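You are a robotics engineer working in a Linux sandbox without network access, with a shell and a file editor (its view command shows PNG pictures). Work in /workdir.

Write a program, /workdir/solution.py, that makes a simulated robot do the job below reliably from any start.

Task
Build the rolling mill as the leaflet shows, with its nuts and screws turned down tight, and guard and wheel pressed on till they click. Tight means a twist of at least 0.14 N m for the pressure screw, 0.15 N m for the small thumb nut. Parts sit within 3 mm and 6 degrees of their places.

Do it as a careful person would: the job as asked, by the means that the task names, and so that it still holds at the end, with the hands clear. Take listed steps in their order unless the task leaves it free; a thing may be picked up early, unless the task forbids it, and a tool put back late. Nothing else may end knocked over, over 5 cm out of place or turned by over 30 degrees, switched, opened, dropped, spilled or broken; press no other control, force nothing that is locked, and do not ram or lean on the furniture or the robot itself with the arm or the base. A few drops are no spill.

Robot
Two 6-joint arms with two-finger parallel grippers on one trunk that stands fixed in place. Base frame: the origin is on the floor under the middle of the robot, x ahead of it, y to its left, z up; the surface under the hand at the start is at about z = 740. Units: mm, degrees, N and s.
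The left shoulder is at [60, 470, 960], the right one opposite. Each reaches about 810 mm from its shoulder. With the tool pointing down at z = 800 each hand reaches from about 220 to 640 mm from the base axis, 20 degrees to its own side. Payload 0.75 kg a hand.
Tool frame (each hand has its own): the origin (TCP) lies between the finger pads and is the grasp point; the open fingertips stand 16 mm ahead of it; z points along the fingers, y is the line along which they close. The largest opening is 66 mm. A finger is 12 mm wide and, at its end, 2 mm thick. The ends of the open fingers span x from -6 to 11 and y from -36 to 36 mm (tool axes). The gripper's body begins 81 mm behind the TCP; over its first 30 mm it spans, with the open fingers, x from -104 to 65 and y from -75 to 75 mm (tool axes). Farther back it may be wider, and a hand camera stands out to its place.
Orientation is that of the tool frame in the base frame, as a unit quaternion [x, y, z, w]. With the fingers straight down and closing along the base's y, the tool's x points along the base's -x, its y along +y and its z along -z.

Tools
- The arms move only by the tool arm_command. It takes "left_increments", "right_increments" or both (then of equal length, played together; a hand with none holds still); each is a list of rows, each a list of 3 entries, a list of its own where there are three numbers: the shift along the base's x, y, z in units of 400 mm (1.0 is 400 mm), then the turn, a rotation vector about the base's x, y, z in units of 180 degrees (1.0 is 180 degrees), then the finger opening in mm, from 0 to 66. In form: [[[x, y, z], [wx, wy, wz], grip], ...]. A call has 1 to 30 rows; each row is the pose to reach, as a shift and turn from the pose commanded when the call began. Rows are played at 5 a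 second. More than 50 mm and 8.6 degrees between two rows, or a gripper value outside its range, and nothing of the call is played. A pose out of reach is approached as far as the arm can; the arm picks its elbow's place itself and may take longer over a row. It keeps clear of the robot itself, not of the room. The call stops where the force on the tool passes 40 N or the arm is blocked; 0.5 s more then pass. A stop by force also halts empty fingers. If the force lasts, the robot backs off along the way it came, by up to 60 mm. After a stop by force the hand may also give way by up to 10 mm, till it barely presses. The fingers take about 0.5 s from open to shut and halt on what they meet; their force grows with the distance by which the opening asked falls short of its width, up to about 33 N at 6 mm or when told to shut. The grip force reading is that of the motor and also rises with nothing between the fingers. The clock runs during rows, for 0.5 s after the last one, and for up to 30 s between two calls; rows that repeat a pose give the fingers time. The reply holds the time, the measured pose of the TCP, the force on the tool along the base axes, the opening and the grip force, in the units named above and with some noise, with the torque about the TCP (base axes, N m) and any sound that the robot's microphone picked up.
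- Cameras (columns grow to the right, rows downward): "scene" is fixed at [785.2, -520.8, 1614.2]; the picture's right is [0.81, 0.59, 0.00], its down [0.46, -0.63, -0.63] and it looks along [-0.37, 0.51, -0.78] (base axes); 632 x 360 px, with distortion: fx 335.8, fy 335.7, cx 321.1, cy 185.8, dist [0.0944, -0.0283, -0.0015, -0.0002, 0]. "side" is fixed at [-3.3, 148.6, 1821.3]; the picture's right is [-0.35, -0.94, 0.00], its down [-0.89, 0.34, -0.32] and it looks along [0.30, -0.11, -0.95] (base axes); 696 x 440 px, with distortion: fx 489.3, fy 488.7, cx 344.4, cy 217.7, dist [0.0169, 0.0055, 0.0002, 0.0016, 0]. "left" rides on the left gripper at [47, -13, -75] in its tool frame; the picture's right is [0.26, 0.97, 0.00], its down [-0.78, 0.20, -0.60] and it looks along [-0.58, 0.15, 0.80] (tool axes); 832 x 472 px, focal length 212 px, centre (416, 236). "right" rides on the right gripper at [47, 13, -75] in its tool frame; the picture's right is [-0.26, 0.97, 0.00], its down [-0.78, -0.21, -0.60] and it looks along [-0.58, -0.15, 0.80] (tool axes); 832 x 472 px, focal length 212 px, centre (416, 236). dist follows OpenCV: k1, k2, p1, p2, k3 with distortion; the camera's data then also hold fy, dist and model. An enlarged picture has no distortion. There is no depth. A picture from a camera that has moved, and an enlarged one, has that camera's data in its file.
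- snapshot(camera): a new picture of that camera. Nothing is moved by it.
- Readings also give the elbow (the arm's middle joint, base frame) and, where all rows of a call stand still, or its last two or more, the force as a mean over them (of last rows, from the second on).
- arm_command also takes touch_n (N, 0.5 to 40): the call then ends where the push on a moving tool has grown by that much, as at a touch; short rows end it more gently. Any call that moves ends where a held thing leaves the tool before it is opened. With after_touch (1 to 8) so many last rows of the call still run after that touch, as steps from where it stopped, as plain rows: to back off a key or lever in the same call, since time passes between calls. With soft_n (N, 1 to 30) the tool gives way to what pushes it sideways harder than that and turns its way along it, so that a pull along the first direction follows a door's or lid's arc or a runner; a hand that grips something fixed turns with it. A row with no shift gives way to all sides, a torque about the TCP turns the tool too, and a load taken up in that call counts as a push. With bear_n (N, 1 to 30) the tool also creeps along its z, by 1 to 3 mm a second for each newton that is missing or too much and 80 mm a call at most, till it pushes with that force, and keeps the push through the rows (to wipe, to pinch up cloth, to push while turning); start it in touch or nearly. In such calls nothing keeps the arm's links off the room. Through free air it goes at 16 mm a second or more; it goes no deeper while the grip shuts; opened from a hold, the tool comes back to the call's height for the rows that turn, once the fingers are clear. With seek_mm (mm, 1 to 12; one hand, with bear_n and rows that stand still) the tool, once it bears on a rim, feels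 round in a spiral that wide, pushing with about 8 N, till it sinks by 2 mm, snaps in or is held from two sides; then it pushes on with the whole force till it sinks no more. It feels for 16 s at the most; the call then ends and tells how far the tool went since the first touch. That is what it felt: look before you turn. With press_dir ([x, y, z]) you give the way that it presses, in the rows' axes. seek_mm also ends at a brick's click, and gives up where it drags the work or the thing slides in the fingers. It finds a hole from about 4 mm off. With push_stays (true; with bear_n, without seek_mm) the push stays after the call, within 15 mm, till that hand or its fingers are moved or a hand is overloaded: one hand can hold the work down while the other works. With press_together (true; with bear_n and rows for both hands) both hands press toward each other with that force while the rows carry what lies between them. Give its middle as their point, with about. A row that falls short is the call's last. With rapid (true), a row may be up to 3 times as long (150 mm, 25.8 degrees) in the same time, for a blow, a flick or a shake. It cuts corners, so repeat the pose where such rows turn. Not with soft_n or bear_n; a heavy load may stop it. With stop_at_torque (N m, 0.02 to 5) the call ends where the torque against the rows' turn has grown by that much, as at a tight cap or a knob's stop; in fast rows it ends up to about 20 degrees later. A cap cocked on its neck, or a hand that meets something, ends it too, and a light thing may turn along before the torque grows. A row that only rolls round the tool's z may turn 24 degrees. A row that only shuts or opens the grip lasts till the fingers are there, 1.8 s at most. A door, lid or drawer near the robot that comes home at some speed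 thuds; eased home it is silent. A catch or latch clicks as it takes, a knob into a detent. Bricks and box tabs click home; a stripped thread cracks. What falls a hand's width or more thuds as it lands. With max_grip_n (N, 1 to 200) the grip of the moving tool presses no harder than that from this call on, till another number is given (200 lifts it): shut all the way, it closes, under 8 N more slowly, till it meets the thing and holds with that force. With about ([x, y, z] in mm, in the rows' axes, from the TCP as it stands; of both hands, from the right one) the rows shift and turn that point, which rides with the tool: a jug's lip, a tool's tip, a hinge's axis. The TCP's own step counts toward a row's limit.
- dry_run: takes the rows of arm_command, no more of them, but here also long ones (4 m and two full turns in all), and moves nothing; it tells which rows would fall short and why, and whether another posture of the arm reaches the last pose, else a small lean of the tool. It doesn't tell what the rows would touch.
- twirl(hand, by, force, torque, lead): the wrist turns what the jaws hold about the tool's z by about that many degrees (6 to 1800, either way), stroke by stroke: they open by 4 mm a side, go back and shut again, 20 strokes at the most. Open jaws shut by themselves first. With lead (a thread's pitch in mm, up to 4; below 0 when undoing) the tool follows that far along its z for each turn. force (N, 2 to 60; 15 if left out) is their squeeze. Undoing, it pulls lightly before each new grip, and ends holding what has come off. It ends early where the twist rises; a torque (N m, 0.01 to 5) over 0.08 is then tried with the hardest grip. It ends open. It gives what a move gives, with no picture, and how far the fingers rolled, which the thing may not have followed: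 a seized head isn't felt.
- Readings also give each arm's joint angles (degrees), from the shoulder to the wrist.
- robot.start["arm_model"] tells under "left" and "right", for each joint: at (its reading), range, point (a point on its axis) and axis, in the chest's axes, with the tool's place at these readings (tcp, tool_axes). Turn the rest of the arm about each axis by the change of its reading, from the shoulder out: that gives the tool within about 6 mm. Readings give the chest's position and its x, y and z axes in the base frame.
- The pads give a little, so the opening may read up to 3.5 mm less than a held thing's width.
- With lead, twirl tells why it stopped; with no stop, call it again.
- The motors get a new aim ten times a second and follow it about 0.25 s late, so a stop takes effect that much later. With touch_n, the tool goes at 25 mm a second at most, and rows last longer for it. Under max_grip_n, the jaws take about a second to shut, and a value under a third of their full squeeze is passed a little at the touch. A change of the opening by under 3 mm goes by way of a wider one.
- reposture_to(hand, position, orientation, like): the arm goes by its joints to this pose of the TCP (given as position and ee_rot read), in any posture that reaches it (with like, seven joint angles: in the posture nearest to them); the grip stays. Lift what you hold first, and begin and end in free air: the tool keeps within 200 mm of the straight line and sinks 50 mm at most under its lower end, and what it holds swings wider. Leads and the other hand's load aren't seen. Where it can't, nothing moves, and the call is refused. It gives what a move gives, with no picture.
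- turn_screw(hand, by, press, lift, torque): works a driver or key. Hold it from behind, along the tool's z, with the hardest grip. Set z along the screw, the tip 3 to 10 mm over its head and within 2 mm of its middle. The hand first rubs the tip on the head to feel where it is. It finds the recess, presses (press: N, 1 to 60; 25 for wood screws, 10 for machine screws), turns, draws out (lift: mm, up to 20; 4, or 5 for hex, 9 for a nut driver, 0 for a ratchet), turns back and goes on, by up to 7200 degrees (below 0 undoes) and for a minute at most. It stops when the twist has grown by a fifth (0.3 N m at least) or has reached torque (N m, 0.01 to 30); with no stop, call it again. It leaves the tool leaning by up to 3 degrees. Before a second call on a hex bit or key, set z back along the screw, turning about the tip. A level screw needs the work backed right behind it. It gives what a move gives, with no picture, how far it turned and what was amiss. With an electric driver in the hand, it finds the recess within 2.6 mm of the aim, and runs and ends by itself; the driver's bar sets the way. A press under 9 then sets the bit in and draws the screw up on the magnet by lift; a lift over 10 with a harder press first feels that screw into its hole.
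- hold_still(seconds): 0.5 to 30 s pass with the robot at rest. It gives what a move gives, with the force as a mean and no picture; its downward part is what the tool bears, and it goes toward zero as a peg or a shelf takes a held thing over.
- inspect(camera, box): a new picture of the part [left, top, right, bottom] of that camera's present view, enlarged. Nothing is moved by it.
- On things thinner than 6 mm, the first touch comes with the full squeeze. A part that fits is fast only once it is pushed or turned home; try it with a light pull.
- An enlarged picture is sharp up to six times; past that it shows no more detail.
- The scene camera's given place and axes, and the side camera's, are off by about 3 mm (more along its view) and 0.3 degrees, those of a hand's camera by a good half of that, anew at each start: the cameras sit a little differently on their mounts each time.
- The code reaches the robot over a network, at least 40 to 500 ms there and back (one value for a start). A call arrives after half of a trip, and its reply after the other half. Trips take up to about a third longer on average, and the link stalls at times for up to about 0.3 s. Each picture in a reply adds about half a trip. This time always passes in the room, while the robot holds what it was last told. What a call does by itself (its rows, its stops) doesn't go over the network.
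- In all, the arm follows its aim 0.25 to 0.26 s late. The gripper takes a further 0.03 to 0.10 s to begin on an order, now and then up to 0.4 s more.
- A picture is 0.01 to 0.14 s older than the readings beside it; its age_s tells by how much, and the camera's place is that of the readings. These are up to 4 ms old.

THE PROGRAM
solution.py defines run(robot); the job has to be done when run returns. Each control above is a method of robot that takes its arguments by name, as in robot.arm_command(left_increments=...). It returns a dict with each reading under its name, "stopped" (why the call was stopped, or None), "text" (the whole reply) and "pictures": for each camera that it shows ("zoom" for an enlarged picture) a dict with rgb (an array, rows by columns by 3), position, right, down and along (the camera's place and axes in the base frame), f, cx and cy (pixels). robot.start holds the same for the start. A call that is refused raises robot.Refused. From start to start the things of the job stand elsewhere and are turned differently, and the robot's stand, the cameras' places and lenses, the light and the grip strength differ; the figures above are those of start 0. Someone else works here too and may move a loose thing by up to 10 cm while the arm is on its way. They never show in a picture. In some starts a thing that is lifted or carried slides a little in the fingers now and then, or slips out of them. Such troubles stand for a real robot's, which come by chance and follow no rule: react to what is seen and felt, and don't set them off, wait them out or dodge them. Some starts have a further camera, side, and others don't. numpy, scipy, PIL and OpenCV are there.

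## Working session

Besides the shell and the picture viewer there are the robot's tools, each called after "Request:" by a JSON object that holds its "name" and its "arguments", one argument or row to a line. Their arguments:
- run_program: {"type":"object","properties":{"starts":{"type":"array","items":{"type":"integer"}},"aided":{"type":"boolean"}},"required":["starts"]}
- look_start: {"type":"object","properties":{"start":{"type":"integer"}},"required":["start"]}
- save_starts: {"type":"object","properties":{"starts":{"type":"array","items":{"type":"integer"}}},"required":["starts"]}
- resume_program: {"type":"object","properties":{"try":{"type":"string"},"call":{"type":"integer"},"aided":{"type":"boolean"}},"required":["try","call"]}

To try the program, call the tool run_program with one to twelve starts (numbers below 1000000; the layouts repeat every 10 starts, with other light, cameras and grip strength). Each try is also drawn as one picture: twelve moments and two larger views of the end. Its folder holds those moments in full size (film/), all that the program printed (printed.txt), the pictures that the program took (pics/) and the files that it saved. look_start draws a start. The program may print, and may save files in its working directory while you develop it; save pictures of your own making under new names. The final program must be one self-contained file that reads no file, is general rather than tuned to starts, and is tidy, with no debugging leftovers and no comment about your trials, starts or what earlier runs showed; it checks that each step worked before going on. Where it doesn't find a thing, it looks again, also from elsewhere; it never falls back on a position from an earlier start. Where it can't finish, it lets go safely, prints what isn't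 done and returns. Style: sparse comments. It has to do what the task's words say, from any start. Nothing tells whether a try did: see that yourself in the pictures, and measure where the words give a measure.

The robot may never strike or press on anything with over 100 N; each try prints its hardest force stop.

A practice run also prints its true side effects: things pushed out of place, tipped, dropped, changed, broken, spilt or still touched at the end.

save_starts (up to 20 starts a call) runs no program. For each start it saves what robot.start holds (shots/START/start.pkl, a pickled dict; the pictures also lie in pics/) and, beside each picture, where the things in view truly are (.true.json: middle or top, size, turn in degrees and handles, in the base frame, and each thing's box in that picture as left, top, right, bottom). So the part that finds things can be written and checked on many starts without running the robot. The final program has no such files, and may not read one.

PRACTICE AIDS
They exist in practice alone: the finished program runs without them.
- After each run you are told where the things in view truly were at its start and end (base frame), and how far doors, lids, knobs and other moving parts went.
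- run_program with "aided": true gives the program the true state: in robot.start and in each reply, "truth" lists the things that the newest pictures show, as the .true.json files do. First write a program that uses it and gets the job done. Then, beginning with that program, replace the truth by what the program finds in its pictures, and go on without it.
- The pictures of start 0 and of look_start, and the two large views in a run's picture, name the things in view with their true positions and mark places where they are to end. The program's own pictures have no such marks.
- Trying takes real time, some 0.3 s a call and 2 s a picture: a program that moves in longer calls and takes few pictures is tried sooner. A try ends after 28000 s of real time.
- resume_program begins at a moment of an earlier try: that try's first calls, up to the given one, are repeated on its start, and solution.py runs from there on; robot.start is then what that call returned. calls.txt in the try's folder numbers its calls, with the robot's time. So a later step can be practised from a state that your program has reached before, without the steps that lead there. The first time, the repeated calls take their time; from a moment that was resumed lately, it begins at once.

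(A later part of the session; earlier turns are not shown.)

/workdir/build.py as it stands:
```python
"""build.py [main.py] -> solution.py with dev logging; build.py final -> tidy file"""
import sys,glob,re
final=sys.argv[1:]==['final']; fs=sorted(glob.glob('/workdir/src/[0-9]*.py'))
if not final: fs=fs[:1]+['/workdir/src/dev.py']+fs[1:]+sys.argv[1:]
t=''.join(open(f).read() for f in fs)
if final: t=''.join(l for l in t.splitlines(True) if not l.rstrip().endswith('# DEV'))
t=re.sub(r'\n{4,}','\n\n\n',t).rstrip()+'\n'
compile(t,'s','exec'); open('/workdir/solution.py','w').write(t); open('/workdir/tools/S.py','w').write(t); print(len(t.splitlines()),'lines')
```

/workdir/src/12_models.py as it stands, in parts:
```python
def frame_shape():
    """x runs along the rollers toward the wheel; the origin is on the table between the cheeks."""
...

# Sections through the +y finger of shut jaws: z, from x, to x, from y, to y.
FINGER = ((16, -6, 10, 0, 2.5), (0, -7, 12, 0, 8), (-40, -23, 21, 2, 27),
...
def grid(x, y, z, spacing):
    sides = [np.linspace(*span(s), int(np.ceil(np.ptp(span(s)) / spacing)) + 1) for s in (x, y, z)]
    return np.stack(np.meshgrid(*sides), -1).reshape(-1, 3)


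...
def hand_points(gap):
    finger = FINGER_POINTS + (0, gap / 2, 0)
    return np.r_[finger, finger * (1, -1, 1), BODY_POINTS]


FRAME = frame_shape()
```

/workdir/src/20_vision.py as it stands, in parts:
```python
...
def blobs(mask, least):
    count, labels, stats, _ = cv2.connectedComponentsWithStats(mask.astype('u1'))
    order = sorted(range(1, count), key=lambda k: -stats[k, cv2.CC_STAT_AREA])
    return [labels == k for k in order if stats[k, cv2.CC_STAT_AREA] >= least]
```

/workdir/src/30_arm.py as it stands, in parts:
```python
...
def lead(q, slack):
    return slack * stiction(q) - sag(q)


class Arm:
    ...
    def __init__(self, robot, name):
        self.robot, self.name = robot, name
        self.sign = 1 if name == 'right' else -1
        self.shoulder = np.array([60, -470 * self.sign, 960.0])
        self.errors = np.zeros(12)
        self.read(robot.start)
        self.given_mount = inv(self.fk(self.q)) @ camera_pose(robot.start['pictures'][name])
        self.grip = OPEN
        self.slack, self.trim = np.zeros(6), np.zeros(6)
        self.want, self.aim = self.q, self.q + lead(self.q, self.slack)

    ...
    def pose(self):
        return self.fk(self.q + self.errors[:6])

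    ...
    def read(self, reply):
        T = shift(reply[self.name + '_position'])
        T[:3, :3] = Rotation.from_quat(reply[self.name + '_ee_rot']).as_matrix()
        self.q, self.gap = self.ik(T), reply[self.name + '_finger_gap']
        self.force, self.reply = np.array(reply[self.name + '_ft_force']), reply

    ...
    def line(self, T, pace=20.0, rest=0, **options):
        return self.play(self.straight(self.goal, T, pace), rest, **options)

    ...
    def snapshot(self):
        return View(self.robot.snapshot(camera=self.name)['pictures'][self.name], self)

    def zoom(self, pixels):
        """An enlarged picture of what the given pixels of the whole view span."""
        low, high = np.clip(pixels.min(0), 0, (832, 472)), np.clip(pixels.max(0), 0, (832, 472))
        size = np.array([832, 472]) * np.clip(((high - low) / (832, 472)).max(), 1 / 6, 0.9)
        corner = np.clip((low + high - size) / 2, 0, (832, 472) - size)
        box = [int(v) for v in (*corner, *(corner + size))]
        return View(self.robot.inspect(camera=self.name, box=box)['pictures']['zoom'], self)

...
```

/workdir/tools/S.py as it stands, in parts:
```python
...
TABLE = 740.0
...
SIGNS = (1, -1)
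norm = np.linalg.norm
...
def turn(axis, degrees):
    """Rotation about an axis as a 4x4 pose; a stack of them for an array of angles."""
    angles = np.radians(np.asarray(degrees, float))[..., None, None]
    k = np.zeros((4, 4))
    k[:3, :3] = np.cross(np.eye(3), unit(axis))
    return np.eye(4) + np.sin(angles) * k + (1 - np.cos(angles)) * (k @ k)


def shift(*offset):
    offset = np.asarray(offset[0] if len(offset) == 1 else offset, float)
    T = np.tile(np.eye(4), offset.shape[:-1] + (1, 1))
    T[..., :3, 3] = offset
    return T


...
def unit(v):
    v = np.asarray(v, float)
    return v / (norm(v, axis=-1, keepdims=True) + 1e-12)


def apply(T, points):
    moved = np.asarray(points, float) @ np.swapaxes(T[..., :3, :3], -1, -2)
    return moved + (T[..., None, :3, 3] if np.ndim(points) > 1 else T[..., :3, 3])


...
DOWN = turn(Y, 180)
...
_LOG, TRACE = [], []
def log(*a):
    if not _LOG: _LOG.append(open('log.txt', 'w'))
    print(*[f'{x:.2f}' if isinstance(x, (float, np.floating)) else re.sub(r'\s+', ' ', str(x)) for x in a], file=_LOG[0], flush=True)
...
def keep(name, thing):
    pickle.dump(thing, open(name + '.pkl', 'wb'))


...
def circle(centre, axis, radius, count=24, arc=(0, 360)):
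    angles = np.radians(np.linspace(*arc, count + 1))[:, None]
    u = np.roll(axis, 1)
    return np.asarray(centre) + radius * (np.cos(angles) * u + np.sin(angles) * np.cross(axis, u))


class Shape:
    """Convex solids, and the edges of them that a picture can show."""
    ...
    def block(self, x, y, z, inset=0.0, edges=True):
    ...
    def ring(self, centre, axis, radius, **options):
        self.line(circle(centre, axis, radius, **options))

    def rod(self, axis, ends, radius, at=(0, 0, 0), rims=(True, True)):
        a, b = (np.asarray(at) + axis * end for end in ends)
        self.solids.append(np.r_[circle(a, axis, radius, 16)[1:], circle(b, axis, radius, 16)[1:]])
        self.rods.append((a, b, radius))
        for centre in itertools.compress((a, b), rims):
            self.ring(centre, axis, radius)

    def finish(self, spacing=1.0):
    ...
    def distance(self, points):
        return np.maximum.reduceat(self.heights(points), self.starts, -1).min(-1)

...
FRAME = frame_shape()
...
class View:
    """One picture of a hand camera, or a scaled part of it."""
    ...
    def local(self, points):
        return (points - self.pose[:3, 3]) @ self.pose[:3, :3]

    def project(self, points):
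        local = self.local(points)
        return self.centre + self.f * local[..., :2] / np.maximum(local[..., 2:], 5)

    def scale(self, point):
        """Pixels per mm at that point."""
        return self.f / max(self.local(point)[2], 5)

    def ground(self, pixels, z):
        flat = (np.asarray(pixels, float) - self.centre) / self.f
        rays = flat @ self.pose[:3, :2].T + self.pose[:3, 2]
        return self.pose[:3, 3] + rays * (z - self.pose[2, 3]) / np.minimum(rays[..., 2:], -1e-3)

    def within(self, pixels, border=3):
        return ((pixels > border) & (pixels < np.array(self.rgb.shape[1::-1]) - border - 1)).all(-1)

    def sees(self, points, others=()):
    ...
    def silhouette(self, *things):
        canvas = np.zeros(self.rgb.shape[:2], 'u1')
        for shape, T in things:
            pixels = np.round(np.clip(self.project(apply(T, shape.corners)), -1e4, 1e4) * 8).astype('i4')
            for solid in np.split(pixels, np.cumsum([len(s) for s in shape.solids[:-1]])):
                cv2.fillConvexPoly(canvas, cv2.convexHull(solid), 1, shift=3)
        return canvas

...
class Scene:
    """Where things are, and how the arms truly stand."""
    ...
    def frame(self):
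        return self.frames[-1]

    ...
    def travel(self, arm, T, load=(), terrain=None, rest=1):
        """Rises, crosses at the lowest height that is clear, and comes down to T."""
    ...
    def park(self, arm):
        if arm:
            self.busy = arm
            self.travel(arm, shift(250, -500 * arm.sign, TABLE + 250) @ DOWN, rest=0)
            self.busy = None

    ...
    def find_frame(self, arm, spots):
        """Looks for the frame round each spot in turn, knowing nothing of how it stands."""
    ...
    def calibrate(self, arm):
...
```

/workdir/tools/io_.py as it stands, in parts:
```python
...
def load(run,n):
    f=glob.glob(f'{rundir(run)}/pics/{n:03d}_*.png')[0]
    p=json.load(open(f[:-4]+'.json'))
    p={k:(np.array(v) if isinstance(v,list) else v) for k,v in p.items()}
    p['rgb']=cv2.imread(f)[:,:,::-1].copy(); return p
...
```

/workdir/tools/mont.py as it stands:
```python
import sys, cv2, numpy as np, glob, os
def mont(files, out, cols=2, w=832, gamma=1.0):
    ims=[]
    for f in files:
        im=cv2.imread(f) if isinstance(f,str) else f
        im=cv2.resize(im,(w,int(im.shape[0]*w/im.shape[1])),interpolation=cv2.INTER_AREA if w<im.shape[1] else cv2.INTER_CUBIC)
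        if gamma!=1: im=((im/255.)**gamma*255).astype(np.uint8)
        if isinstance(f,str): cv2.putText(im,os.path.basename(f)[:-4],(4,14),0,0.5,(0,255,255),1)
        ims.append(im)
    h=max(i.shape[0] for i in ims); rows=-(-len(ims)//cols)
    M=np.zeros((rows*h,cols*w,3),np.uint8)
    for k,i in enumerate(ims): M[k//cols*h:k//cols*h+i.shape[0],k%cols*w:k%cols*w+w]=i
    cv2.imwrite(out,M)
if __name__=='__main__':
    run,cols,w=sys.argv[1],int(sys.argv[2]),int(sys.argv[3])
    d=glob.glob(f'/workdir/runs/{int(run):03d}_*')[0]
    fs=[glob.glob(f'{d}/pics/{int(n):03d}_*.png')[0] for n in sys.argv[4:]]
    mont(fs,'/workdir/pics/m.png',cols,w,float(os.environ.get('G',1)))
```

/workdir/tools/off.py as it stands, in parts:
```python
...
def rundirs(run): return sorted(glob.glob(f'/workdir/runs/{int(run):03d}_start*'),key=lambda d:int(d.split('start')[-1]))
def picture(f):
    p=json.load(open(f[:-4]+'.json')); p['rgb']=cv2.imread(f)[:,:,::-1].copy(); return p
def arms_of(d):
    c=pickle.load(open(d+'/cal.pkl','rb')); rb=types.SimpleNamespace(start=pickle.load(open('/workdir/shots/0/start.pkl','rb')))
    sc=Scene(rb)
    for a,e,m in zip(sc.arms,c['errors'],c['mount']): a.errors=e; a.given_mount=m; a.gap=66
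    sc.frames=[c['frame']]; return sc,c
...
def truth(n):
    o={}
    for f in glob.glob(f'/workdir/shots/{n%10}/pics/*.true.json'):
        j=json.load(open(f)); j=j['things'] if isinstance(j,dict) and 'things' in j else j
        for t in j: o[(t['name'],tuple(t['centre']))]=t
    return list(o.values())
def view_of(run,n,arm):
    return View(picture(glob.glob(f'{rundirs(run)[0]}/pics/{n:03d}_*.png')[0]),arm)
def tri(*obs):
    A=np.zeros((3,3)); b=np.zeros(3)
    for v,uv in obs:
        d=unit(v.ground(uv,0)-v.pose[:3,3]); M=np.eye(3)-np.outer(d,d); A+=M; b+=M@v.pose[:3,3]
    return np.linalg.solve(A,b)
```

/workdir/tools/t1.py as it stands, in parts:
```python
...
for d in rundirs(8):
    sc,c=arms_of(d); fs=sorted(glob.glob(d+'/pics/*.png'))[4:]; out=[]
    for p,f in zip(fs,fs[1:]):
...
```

```bash
cd /workdir && cat runs/014*/log.txt
```

```text
(350, -50, 910) 0 1.50 trim [-0.04 0. 0. 0.28 0.48 -0.45]
  [2. 1.8] [0.4 0.1] [-1.1 0.6] [-0. 0.1] down [ 0.01 -0.16 0.15 -0.85 -1.2 -2.6 ] [-0. 0.13 0.48 0.04 -0.27 -0.01]
  [0.3 0.8] [0.5 0.5] [-0.4 -0.5] [-0.3 -0.4] [1. 1.5] down [ 0.11 -0.4 -0.26 -0.27 -0.56 -0.4 ] [ 0.01 -0.06 0.05 -0.03 -0.21 0.02]
  [-2.8 2. ] [0. 0.6] [-0.2 0.4] [-1.4 -1.3] [-0.6 -0.5] down [ 1.2 0.33 -0.01 -0.93 0.85 1.6 ] [-0.05 0.11 -0.1 0.37 0.06 -0.13]
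(370, -20, 910) 25 1.50 trim [-0.2 -0.25 -0.16 0.54 0.43 -0.66]
  [-0.1 2.3] [-0.4 0.9] [ 0.3 -1. ] [ 0.6 -0.3] [-0.4 0.6] down [ 1.09 -0.01 -0.14 0.72 0.47 1.21] [-0.09 0.27 0.2 0.13 -0.09 -0.21]
  [-0.7 -1. ] [0.3 0.4] [0.3 0.3] [0.3 0.5] [0.2 0.6] down [ 0.87 -0.2 -0.04 -0.43 -0.93 -0.5 ] [ 0.02 -0.04 0.04 -0.05 0.01 0.16]
  [1.2 0.7] [-0.4 -0.2] [1.3 1.5] [-0.4 -0.7] [ 0.1 -0.4] down [ 1.56 -0.74 -0.04 -0.47 -0.45 -0.59] [-0.04 0.02 0.05 0.12 0.17 -0.11]
(350, -80, 910) 0 0.70 trim [-0.2 -0.1 -0.16 0.46 0.28 -0.44]
  [-0.4 1.3] [-0.4 0.6] [ 0.8 -1.2] [-0.3 -0.1] [ 0.1 -0.2] down [ 0.25 0.44 0.31 -0.62 0.37 1.2 ] [-0.07 0.09 0.23 0.3 -0.18 -0.31]
  [0.8 1.1] [0.5 0.6] [-0.5 -0.8] [ 0. -0.7] [0.4 0.6] down [ 0.38 -0.16 -0.27 0.44 -0.74 1.2 ] [ 0.01 0.01 0.09 -0.23 -0.02 0.23]
  [-0.6 1.2] [ 1.9 -0.7] [0.6 0.1] [-0.6 -0.2] [0.2 0.5] down [ 0.48 -0.1 -0.11 -0.17 -0.24 1.3 ] [ 0.01 0.07 0.08 0. -0.15 0.01]
(430, 20, 910) 45 1.50 trim [-0.21 -0.14 0.12 0.92 -0.05 -0.99]
  [-0.7 2.3] [-0.8 -0.1] [ 1. -1.2] [-1.8 1.3] [1.9 0.2] down [-0.11 0.29 0.09 -0.67 0.49 1.75] [ 0.01 0.2 -0.04 -0.71 -0.32 0.69]
  [ 1.4 -0.5] [-2.2 -0.2] [-0.6 -0.6] [ 1.8 -0.9] [0.9 0. ] down [ 0.21 -0.13 -0.53 1.28 -0.33 2.95] [ 0.07 0.1 0.02 -0.46 -0.22 0.57]
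  [-2.2 2.7] [-0.7 0.4] [-0.1 0.2] down [ 0.61 0.41 -0.14 -0.58 0.71 3.95] [ 0.1 0. -0.04 0.05 0.1 0.22]
(330, -50, 910) 0 3 trim [-0.19 0.32 -0.23 0.6 0.87 -0.76]
  [2.3 1.3] [-0. -0.] down [-0.1 0.05 -0.28 0.09 -0.53 -1. ] [-0.04 -0.04 0.2 0. -0.17 0.32]
  [-1.8 1.2] [-1.6 1.2] [ 0.9 -0.8] [-0.1 0.1] down [ 0.71 0.67 0.08 -0.08 -0.64 -1.2 ] [-0.02 -0.07 0.15 0. -0.07 -0.02]
  [0.6 1.9] [0.2 0.2] down [ 1.38 0.22 -0.18 0.12 0.07 0. ] [-0.02 -0.02 0.01 0.01 -0.11 -0.03]
[57.1, 30.9, 0.0, 73.7, 0.9, 74.2, -71.0]
[57.1, 30.2, 0.0, 73.7, 1.0, 74.4, -72.9]
```

```bash
cd /workdir && cat > tools/t9.py <<'EOF'
from off import *
for n in range(0,20,2):
    st=pickle.load(open(f'/workdir/shots/{n}/start.pkl','rb')); sc=Scene(types.SimpleNamespace(start=st))
    print(n,*[f"{(a.q[1]+a.q[2]+a.q[4]-180):.2f} {a.q[3]:.2f} {a.q[5]-a.q[0]:.2f} |" for a in sc.arms],end='   ')
print()
sc,c=arms_of(rundirs(9)[0]); L,R=sc.arms
ims=[view_of(9,n,a).rgb[:,:,::-1] for n,a in((127,R),(131,R),(162,L),(138,L))]
mont(ims,'../pics/m.png',2,832)
EOF
python3 tools/t9.py
```

```text
0 0.73 0.00 -0.00 | 0.57 -0.03 -0.00 |   2 0.66 -0.09 -0.10 | 0.73 0.01 -0.00 |   4 0.73 0.03 -0.12 | 0.66 0.10 -0.12 |   6 0.92 -0.09 -0.11 | 0.71 0.12 -0.13 |   8 0.57 -0.00 0.00 | 0.66 -0.09 0.00 |   10 0.57 -0.03 -0.11 | 0.65 -0.03 -0.11 |   12 0.73 0.02 -0.11 | 0.57 -0.01 -0.11 |   14 0.83 -0.01 0.00 | 0.73 0.01 -0.11 |   16 0.83 -0.04 0.00 | 0.66 0.10 -0.10 |   18 0.57 -0.00 0.00 | 0.67 0.01 -0.11 |   
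```

View /workdir/pics/m.png

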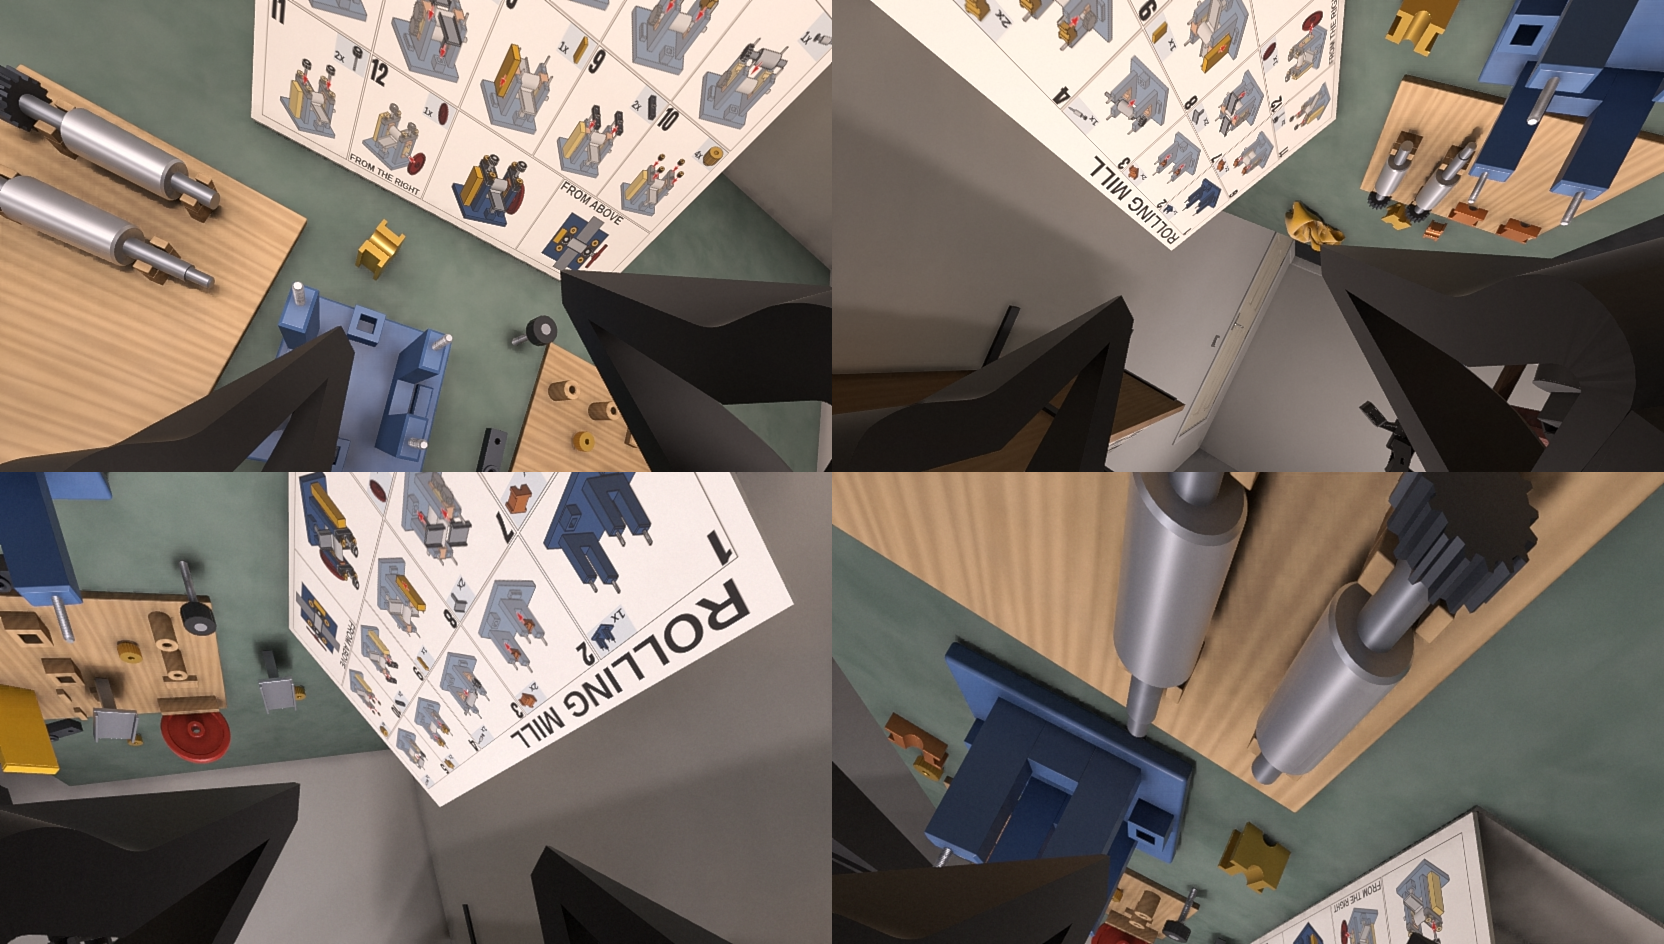

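```bash
cd /workdir && cat > tools/t9.py <<'EOF'
from off import *
sc,c=arms_of(rundirs(9)[0]); L,R=sc.arms
V={n:view_of(9,n,a) for n,a in((127,R),(131,R),(162,L),(138,L))}
tl=tri((V[131],(340,249)),(V[162],(793,132))); bl=tri((V[127],(251,118)),(V[131],(504,119)),(V[138],(643,340)))
print(tl,bl,V[162].ground((289,156),bl[2]),V[162].ground((440,334),tl[2]))
# mosaics
ims=[]
for d in rundirs(8):
    sc,c=arms_of(d); fs=sorted(glob.glob(d+'/pics/*.png'))[-8:]; s=2.
    y,x=np.meshgrid(np.arange(640,-640,-s),np.arange(800,190,-s)); W=np.stack([x,y,0*x+745],-1).reshape(-1,3); best=np.zeros(len(W)); im=np.zeros((len(W),3),'u1')
    for f in fs:
        v=View(picture(f),sc.arms['right' in f]); u=v.project(W); ok=v.within(u)&(v.local(W)[:,2]>20); ui=np.clip(np.round(u).astype(int),0,(831,471))
        ok&=cv2.dilate(v.silhouette((v.fingers,v.tool)),np.ones((9,9)))[ui[:,1],ui[:,0]]==0
        w=ok*unit(v.pose[:3,3]-W)[:,2]*(v.local(unit(W-v.pose[:3,3])+v.pose[:3,3])[:,2]>.35); b=w>best; best[b]=w[b]; im[b]=cv2.remap(v.rgb,u.reshape(*x.shape,2).astype('f4'),None,cv2.INTER_LINEAR).reshape(-1,3)[b]
    im=im.reshape(*x.shape,3)[:,:,::-1].copy(); cc=lambda X,Y:(int((640-Y)/s),int((800-X)/s))
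    for g in(1,-1): cv2.circle(im,cc(60,470*g),int(575/s),(255,255,0),1)
    for X in range(200,801,100): cv2.line(im,cc(X,640),cc(X,620),(255,255,255),1)
    cv2.putText(im,d[-1],(20,25),0,.9,(0,0,255),2); ims.append(im)
mont(ims,'../pics/m.png',3,640)
EOF
python3 tools/t9.py
```

```text
[ 767.72  233.61 1004.98] [621.46 228.08 747.72] [ 647.9  -189.16  747.72] [ 793.26 -175.23 1004.98]
```

View /workdir/pics/m.png

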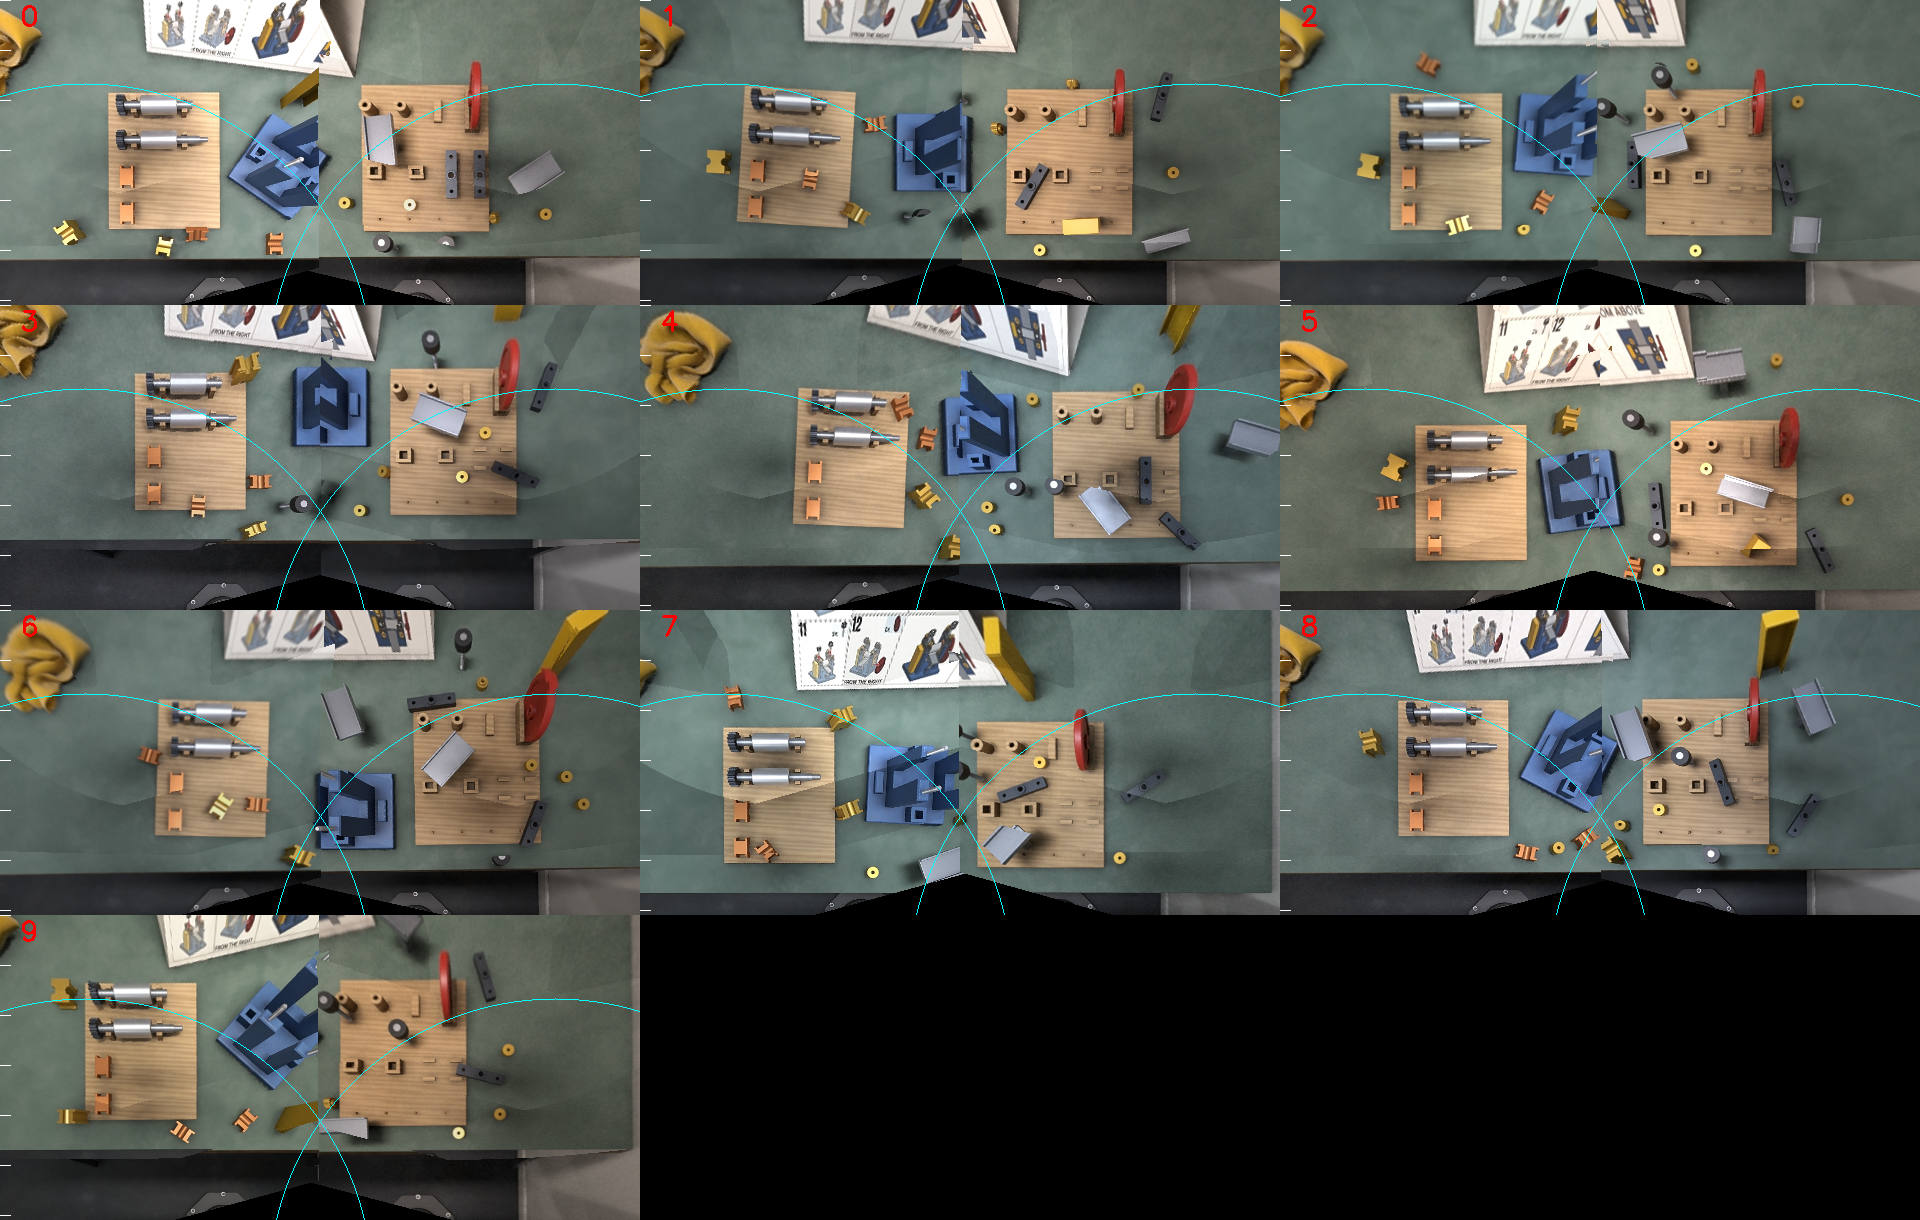

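```bash
cd /workdir
cat > tools/t10.py <<'EOF'
from off import *
cols={'half':(0,80,255),'double':(0,200,200),'small':(0,255,0),'cheek':(255,0,255),'feed':(255,255,0),'long':(255,128,0),'press':(128,0,128)}
plots=[np.zeros((600,700,3),'f4') for _ in range(2)]; P2=np.zeros((600,700,3),'f4')
for n,d in enumerate(rundirs(8)):
    sc,c=arms_of(d); fs=sorted(glob.glob(d+'/pics/*.png'))[-8:]; tr=truth(n); o=[]
    for f in fs:
        v=View(picture(f),sc.arms['right' in f]); L=np.log(cv2.GaussianBlur(v.rgb,(0,0),.7)+6.); uv=np.dstack(np.mgrid[:472,:832][::-1]); W=v.ground(uv,745)
        ok=(W[...,0]>340)&(W[...,0]<620)&(abs(W[...,1])<520)&(cv2.dilate(v.silhouette((v.fingers,v.tool)),np.ones((15,15)))==0)
        F=np.dstack([L[...,0]-L[...,1],L[...,1]-L[...,2],L[...,1]]); t=F[ok&(F[...,0]<0)&(F[...,1]>-.12)]; ref=np.median(t,0); o.append(ref); F=F-ref
        def put(p,col,w):
            for im,x,y in((plots[0],150+p[:,0]*400,480-p[:,1]*300),(plots[1],150+p[:,0]*400,200-p[:,2]*180)):
                np.add.at(im,(np.clip(y,0,599).astype(int),np.clip(x,0,699).astype(int)),np.array(col)*w)
        put(F[ok],(255,255,255),.004)
        for t in tr:
            k=t['name'].split()[0]
            if k not in cols: continue
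            p=np.array(t['centre'],float)+(0,0,{'feed':26,'press':26}.get(k,2))
            if not v.sees(p[None],[(FRAME,sc.frame)])[0] or v.scale(p)<.5: continue
            u=v.project(p); r=v.scale(p)*{'small':6,'cheek':5,'feed':12}.get(k,8); put(F[norm(uv-u,axis=2)<r],cols[k],.5)
    o=np.array(o); print(n,o[:4].mean(0),o[:4].std(0),o[4:].mean(0),o[4:].std(0))
im=np.clip(np.hstack(plots),0,255); im=((im/255)**.6*255).astype('u1')
for x0 in(0,700):
    for a in np.arange(-.2,1.3,.2): cv2.putText(im,f'{a:.1f}',(int(x0+140+a*400),595),0,.4,(255,255,255)); cv2.line(im,(int(x0+150+a*400),570),(int(x0+150+a*400),580),(255,255,255))
for a in np.arange(-.2,1.6,.2): cv2.putText(im,f'{a:.1f}-',(0,int(484-a*300)),0,.4,(255,255,255))
for a in np.arange(-2,1.1,.5): cv2.putText(im,f'{a:.1f}-',(700,int(204-a*180)),0,.4,(255,255,255))
cv2.imwrite('../pics/m.png',im)
EOF
python3 tools/t10.py
```

```text
0 [-0.07  0.1   4.8 ] [0.   0.   0.08] [-0.1   0.06  5.01] [0.   0.   0.03]
1 [-0.08  0.1   4.64] [0.   0.   0.06] [-0.13  0.05  4.73] [0.   0.   0.03]
2 [-0.11  0.08  4.64] [0.   0.   0.07] [-0.17  0.06  4.8 ] [0.   0.   0.03]
3 [-0.11  0.05  4.72] [0.   0.   0.05] [-0.12  0.04  4.78] [0.   0.   0.04]
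4 [-0.17  0.01  4.79] [0.   0.   0.11] [-0.12  0.06  4.72] [0.   0.   0.06]
5 [-0.06  0.11  4.84] [0.   0.   0.07] [-0.06  0.12  4.84] [0.   0.   0.03]
6 [-0.1   0.08  4.64] [0.   0.   0.08] [-0.14  0.05  4.69] [0.   0.   0.05]
7 [-0.16  0.04  4.65] [0.   0.   0.04] [-0.16  0.04  4.86] [0.   0.   0.11]
8 [-0.15  0.    4.64] [0.   0.   0.09] [-0.13  0.02  4.84] [0.   0.   0.04]
9 [-0.07  0.12  4.54] [0.   0.   0.07] [-0.11  0.11  4.77] [0.   0.   0.01]
```

View /workdir/pics/m.png

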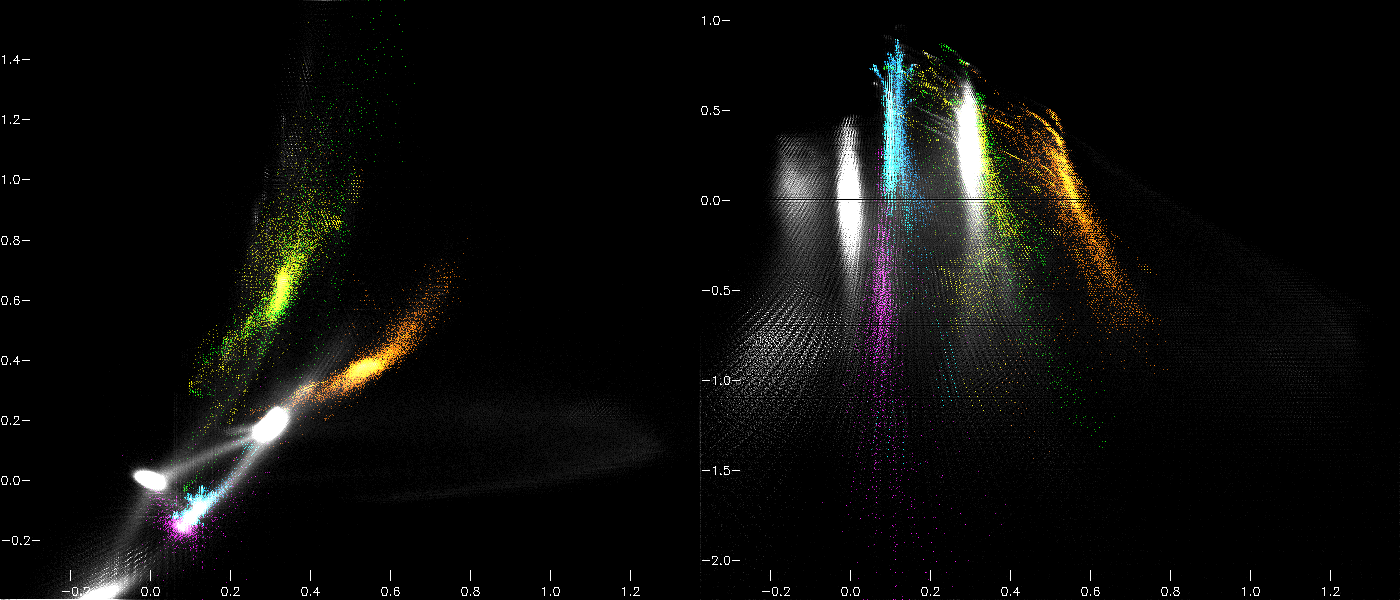

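```bash
cd /workdir && python3 - <<'EOF'
t=open('src/12_models.py').read()
a=t.index("# Sections through")
models='''def bearing_shape(height, grooves):
    s = Shape()
    for a in SIGNS:
        s.block(12.5, (a * 7.4, a * 15.5), (0, height))
        s.block(12.5, (a * 5.5, a * 7.4), (2.5 * (0 in grooves), height - 2.5), edges=False)
        for b in SIGNS:
            s.block((b * 8.6, b * 12.5), (a * 15.5, a * 21), (0, height))
        for z in grooves:
            s.ring((a * 12.5, 0, z), X, 7.4, count=10, arc=(180, 360) if z else (0, 180))
        if 0 not in grooves:
            s.line(np.array([(a * 12.5, -7.4, 0), (a * 12.5, 7.4, 0)]))
    s.block(12.5, 7.4, (7.3 * (0 in grooves), height - 7.3), edges=False)
    return s.finish(0.8)


def roller_shape(end, stub=False):
    s = Shape()
    s.rod(X, (-29.5, 29.5), 16)
    s.rod(X, (-31, 31), 14.5)
    s.rod(X, (-61.3, -31), 7, rims=(False, True))
    s.rod(X, (31, end), 7)
    s.rod(X, (-73.1, -61.3), 17.3)
    if stub:
        s.rod(X, (end, 88), 5)
    return s.finish(1.5)


def feed_shape():
    s = Shape()
    s.block(6.95, 6.95, (0, 55.3))
    s.block(21.9, 40, (55.3, 60))
    for a in SIGNS:
        s.block((a * 19.3, a * 21.9), 40, (60, 65.8))
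    return s.finish(1.2)


def guard_shape():
    s = Shape()
    s.block((-10.2, -7.2), 21.6, (0, 98))
    s.block(10.2, 24.5, (98, 101))
    for a in SIGNS:
        s.block(10.2, (a * 21.6, a * 24.5), (0, 98))
    return s.finish(1.5)


def yoke_shape():
    s = Shape()
    s.block(10, 46, (0, 14))
    s.rod(Z, (14, 17.5), 9)
    s.ring((0, 0, 17.5), Z, 5.2)
    for y, z in itertools.product((-34, 34), (0, 14)):
        s.ring((0, y, z), Z, 3.6, count=16)
    s.ring((0, 0, 0), Z, 4.3, count=16)
    return s.finish(1.0)


def nut_shape():
    s = Shape()
    s.rod(Z, (5, 15), 10.9)
    s.rod(Z, (0, 5), 7)
    for z in (0, 15):
        s.ring((0, 0, z), Z, 3.4, count=16)
    return s.finish(0.6)


def screw_shape():
    s = Shape()
    s.rod(Z, (46.6, 60.6), 14.7)
    s.rod(Z, (0, 46.6), 3.75)
    s.ring((0, 0, 60.6), Z, 5.65)
    return s.finish(0.8)


def wheel_shape():
    s = Shape()
    s.rod(X, (-4, 4), 48)
    s.rod(X, (-10, 7.5), 12.1)
    for x, radius in ((-6.1, 46), (6.1, 46), (-6.1, 39), (6.1, 39), (-10, 6.85), (7.5, 6.85)):
        s.ring((x, 0, 0), X, radius, count=48 if radius > 10 else 24)
    return s.finish(1.5)


def roller_board_shape():
    s = Shape()
    s.block(135, 111, (0, 8.6))
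    for x, y in itertools.product((35, 97.6), (58, -34)):
        s.block((x - 14, x + 14), (y - 4.5, y + 4.5), (8.6, 35), edges=False)
    return s.finish(4)


def wheel_board_shape():
    s = Shape()
    s.block(144, 124.4, (0, 8.6))
    boxes = [(-29.6, y, 13.8, 13.8, 26.5) for y in (92.2, 14.1)] + [(90, -25.7, 20.7, 7.9, 16.5)]
    boxes += [(90.4, y, 40, 4, 29.5) for y in (-81.6, -101.7)]
    boxes += [(x, y, 3.8, 11.6, 16.3) for x in (-52.7, -16.8) for y in (-51.8, -103.7)]
    for x, y, dx, dy, top in boxes:
        s.block((x - dx, x + dx), (y - dy, y + dy), (8.6, top))
    for y in (100.2, 38.2):
        s.rod(Z, (8.6, 38), 10.9, (90.2, y, 0))
    for k in range(4):
        s.rod(Z, (8.6, 15), 2.6, (-119.7, 90.3 - 58 * k, 0))
    return s.finish(4)


'''
t=t[:a]+models+t[a:]
t=t.replace("FRAME = frame_shape()\n","FRAME = frame_shape()\nBOARDS = roller_board_shape(), wheel_board_shape()\n")
open('src/12_models.py','w').write(t)
t=open('src/30_arm.py').read()
t=t.replace("self.want, self.aim = self.q, self.q + lead(self.q, self.slack)","self.want, self.aim = self.q, self.q - (0, 0.45, 0.18, 0, 0.07, 0)")
open('src/30_arm.py','w').write(t)
EOF
cat > src/14_kinds.py <<'EOF'


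# ---------------------------------------------------------------- kinds of parts

class Kind:
    """rests: (attitude, the yaw within which it looks different); twins: turns that change nothing."""

    def __init__(self, name, count, shape, colour, rests, twins, pinches, balance=None):
        self.name, self.count, self.shape, self.colour = name, count, shape, colour
        self.rests, self.twins, self.pinches = rests, np.array(twins), pinches
        self.balance = shape.centre if balance is None else np.array(balance)

    def attitudes(self):
        return np.concatenate([turn(Z, np.arange(0, yaw, 12)) @ rest for rest, yaw in self.rests])

    @functools.cached_property
    def grasps(self):
        """Tool poses in the part's axes, their widths, and how poor a hold each gives."""
        pad, found = grid(5.5, (0, 0), (-9, 15.5), 1.8), []
        for axis, width, centres in self.pinches:
            across = np.roll(axis, 1)
            start = np.eye(4)
            start[:3, :3] = np.c_[np.cross(axis, across), axis, across]
            skin = [pad + (0, side * (width / 2 - 0.7), 0) for side in SIGNS]
            for centre, slant in itertools.product(centres, range(0, 360, 10)):
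                G = shift(centre) @ turn(axis, slant) @ start
                poses = G @ shift(np.outer(np.arange(-62, 4, 2.0), Z))
                touch = np.logical_and(*(self.shape.distance(apply(poses, side)) < 0 for side in skin))
                entry = touch.any(1).argmax()
                for k in entry + np.array([2, 3, 4, 6, 9]):
                    if k >= len(poses) or touch[k].sum() < 10:
                        continue
                    fingers = apply(poses[k], hand_points(width + 3))
                    if self.shape.distance(fingers).min() > 0.3:
                        lever = norm(np.cross(apply(poses[k], pad[touch[k]].mean(0)) - self.balance, axis))
                        cost = 30 / touch[k].sum() + lever * self.shape.radius / 1200
                        found += [(poses[k] @ turn(Z, spin), width, cost) for spin in (0, 180)]
        return [np.array(column) for column in zip(*found)]


def about(point, T):
    return shift(point) @ T @ shift(-np.array(point))


UPRIGHT, UPENDED, ON_SIDE, ON_END = np.eye(4), turn(X, 180), turn(Y, 90), turn(X, 90)
HALF_TURNS = turn(Z, [0, 180])
SPINS = np.arange(0, 360, 15)

HALF = Kind('half bearing', 4, bearing_shape(16, [16]), 'copper',
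            [(UPRIGHT, 180), (UPENDED, 180), (ON_SIDE, 360), (ON_END, 360)], HALF_TURNS,
            [(X, 25, [(0, 0, 4.5), (0, 13, 8)]), (Y, 42, [(0, 0, 8)]), (Z, 16, [(0, 13, 8)])])
DOUBLE = Kind('double bearing', 2, bearing_shape(33.2, [0, 33.2]), 'brass',
              [(UPRIGHT, 180), (ON_SIDE, 180), (ON_END, 180)],
              [*HALF_TURNS, *about((0, 0, 16.6), UPENDED @ HALF_TURNS)],
              [(X, 25, [(0, 0, 16.6), (0, 13, 24), (0, -13, 24)]), (Y, 42, [(0, 0, 16.6)]),
               (Z, 33.2, [(0, 13, 16.6)])])
LONG, SHORT = (Kind(name + ' roller', 1, shape, 'grey', [(UPRIGHT, 360)], turn(X, SPINS),
                    [(Y, 32, [(-7, 0, 0)])], (-7, 0, 0))
               for name, shape in (('long', roller_shape(73, stub=True)), ('short', roller_shape(60))))
FEED = Kind('feed table', 2, feed_shape(), 'grey',
            [(UPRIGHT, 180), (UPENDED, 180), (turn(Y, 74.9), 360), (turn(X, 59.1), 360)], HALF_TURNS,
            [(X, 43.8, [(0, y, 60.5) for y in (0, 14, 26)]), (X, 13.9, [(0, 0, 35)]), (Y, 13.9, [(0, 0, 35)])],
            (0, 0, 50))
GUARD = Kind('guard', 1, guard_shape(), 'brass',
             [(UPRIGHT, 360), (ON_SIDE, 360), (turn(Y, -90), 360), (ON_END, 360), (turn(X, -90), 360)], [UPRIGHT],
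             [(Y, 49, [(0, 0, z) for z in (90, 75, 50)])])
YOKE = Kind('yoke', 2, yoke_shape(), 'grey', [(UPRIGHT, 180), (turn(X, 175), 180), (ON_SIDE, 360)], HALF_TURNS,
            [(X, 20, [(0, y, 7) for y in (0, 18)]), (Z, 14, [(0, 22, 7)])])
NUT = Kind('nut', 4, nut_shape(), 'brass', [(UPRIGHT, 1), (UPENDED, 1), (ON_END, 360), (turn(X, 52), 360)],
           turn(Z, SPINS), [(Y, 21.8, [(0, 0, 10)])], (0, 0, 9))
SCREW = Kind('pressure screw', 2, screw_shape(), 'grey', [(UPRIGHT, 1), (UPENDED, 1), (turn(X, 76.8), 360)],
             turn(Z, SPINS), [(Y, 29.4, [(0, 0, 53.6)])], (0, 0, 45))
WHEEL = Kind('wheel', 1, wheel_shape(), 'red', [(UPRIGHT, 360), (ON_SIDE, 1), (turn(Y, -90), 1)],
             turn(X, SPINS), [], (0, 0, 0))
KINDS = LONG, SHORT, FEED, GUARD, WHEEL, YOKE, SCREW, DOUBLE, HALF, NUT
EOF
cat >> src/20_vision.py <<'EOF'


# Log red over green and log green over blue, taken from the table's.
HUES = {'table': [(0, 0), (-0.03, 0.02)],
        'wood': [(0.3, 0.18), (0.34, 0.26), (0.39, 0.38), (0.45, 0.5), (0.2, 0.12), (0.22, 0.04)],
        'copper': [(0.47, 0.32), (0.56, 0.38), (0.66, 0.5), (0.8, 0.72)],
        'brass': [(0.11, 0.3), (0.22, 0.45), (0.33, 0.62), (0.45, 0.85), (0.4, 1.3)],
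        'red': [(0.6, 0.08), (0.8, 0.15), (1.2, 0.3)],
        'grey': [(0.08, -0.15), (0.12, -0.09)],
        'blue': [(-0.08, -0.3), (-0.25, -0.6)]}


def hue_table():
    cells = np.dstack(np.mgrid[-128:128, -128:128]) / 80
    return np.argmin([norm(cells[:, :, None] - hues, axis=3).min(2) for hues in HUES.values()], 0)


HUE_TABLE = hue_table()


def hues(view, blur):
    red, green, blue = np.moveaxis(np.log(cv2.GaussianBlur(view.rgb.astype('f4'), (0, 0), blur) + 6), -1, 0)
    return np.dstack([red - green, green - blue])


def colours(view):
    """A mask for each of the colours of HUES."""
    cells = (hues(view, 0.7 + view.f / 1500) - view.arm.table_hue) * 80 + 128.5
    labels = HUE_TABLE[tuple(np.moveaxis(np.clip(cells, 0, 255).astype(int), -1, 0))]
    return {name: (labels == k).astype('u1') for k, name in enumerate(HUES)}


def grown(mask, pixels):
    """Dilated by so many pixels, or eroded for a number below 0."""
    disc = cv2.getStructuringElement(cv2.MORPH_ELLIPSE, (2 * int(abs(pixels) + 0.5) + 1,) * 2)
    return (cv2.dilate if pixels > 0 else cv2.erode)(mask.astype('u1'), disc)
EOF
cat > mains/m4.py <<'EOF'


def run(robot):
    sc=Scene(robot)
    for arm in sc.arms: sc.park(arm)
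    spots=[(480,30),(400,30),(580,30)]
    for arm in sc.arms:
        sc.find_frame(arm,spots); sc.calibrate(arm); spots=[sc.frame[:2,3]]+spots
    for arm in sc.arms[::-1]:
        for x,pitch in((420,0),(300,0),(490,14),(500,32)):
            sc.travel(arm,shift(x,-270*arm.sign,995)@turn(Y,-pitch)@DOWN,rest=2); v=arm.snapshot()
            W=v.ground(np.dstack(np.mgrid[:472,:832][::-1]),TABLE+8)
            clear=grown(v.silhouette((v.fingers,v.tool)),4)==0
            if x==420:
                h=hues(v,1)[clear&(abs(W[...,0]-480)<140)&(abs(W[...,1])<560)]; arm.table_hue=np.median(h[(h[:,0]<0.03)&(h[:,1]>-.12)],0)
            m=colours(v); ok=clear&(W[...,0]>230)&(W[...,0]<800)&(abs(W[...,1]+270*arm.sign)<450)
            done=np.zeros((472,832),bool)
            for c in('red','copper','brass','grey'):
                for b in blobs(m[c]*ok,12):
                    px=np.argwhere(b)[:,::-1]; s=v.scale(v.ground(px.mean(0),TABLE+10)); area=len(px)/s/s
                    if not 90<area<12000 or done[b].all() or not grown(b,-1).any(): continue
                    z=arm.zoom(np.r_[px-14*s,px+14*s]); a=v.project(z.ground(np.array([[40,40],[790,430]]),TABLE)).astype(int); done[a[0,1]:a[1,1],a[0,0]:a[1,0]]=True
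    keep('cal',dict(errors=[a.errors for a in sc.arms],mount=[a.given_mount for a in sc.arms],frame=sc.frame,sight=sc.sightings,trace=TRACE,hue=[a.table_hue for a in sc.arms]))
EOF
python3 build.py mains/m4.py && cat > tools/t9.py <<'EOF'
from off import *
import time
for k in KINDS[:4]+KINDS[5:]:
    t=time.time(); G,w,c=k.grasps; print(k.name,len(G),{x:int((w==x).sum()) for x in set(w)},np.percentile(c,[0,50,100]).round(2),round(time.time()-t,1))
d=rundirs(8)[2]; sc,c=arms_of(d); ims=[]
pal=np.array([(60,110,60),(120,170,210),(0,90,255),(0,255,255),(0,0,200),(255,255,255),(255,0,0)],'u1')
for d in (rundirs(8)[2],rundirs(8)[9]):
  sc,c=arms_of(d)
  for f in sorted(glob.glob(d+'/pics/*.png'))[-7::4]:
    v=View(picture(f),sc.arms['right' in f]); W=v.ground(np.dstack(np.mgrid[:472,:832][::-1]),TABLE+8); clear=grown(v.silhouette((v.fingers,v.tool)),4)==0
    h=hues(v,1)[clear&(abs(W[...,0]-480)<140)&(abs(W[...,1])<560)]; v.arm.table_hue=np.median(h[(h[:,0]<0.03)&(h[:,1]>-.12)],0)
    m=colours(v); ims.append(pal[np.argmax(list(m.values()),0)]*clear[...,None])
mont(ims,'../pics/m.png',2,832)
EOF
python3 tools/t9.py
```

```text
1088 lines
long roller 306 {np.int64(32): 306} [0.69 1.62 6.55] 0.1
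short roller 306 {np.int64(32): 306} [0.68 1.58 5.88] 0.1
feed table 1316 {np.float64(43.8): 966, np.float64(13.9): 350} [0.98 2.   4.52] 0.3
guard 1012 {np.int64(49): 1012} [0.31 2.36 5.05] 0.2
yoke 912 {np.int64(20): 648, np.int64(14): 264} [0.48 1.83 4.74] 0.2
pressure screw 360 {np.float64(29.4): 360} [0.99 1.33 2.86] 0.1
double bearing 1560 {np.float64(25.0): 1020, np.float64(42.0): 252, np.float64(33.2): 288} [0.38 1.45 3.58] 0.6
half bearing 1104 {np.int64(16): 288, np.int64(25): 660, np.int64(42): 156} [0.58 1.37 3.24] 0.4
nut 360 {np.float64(21.8): 360} [1.01 1.26 2.54] 0.1
```

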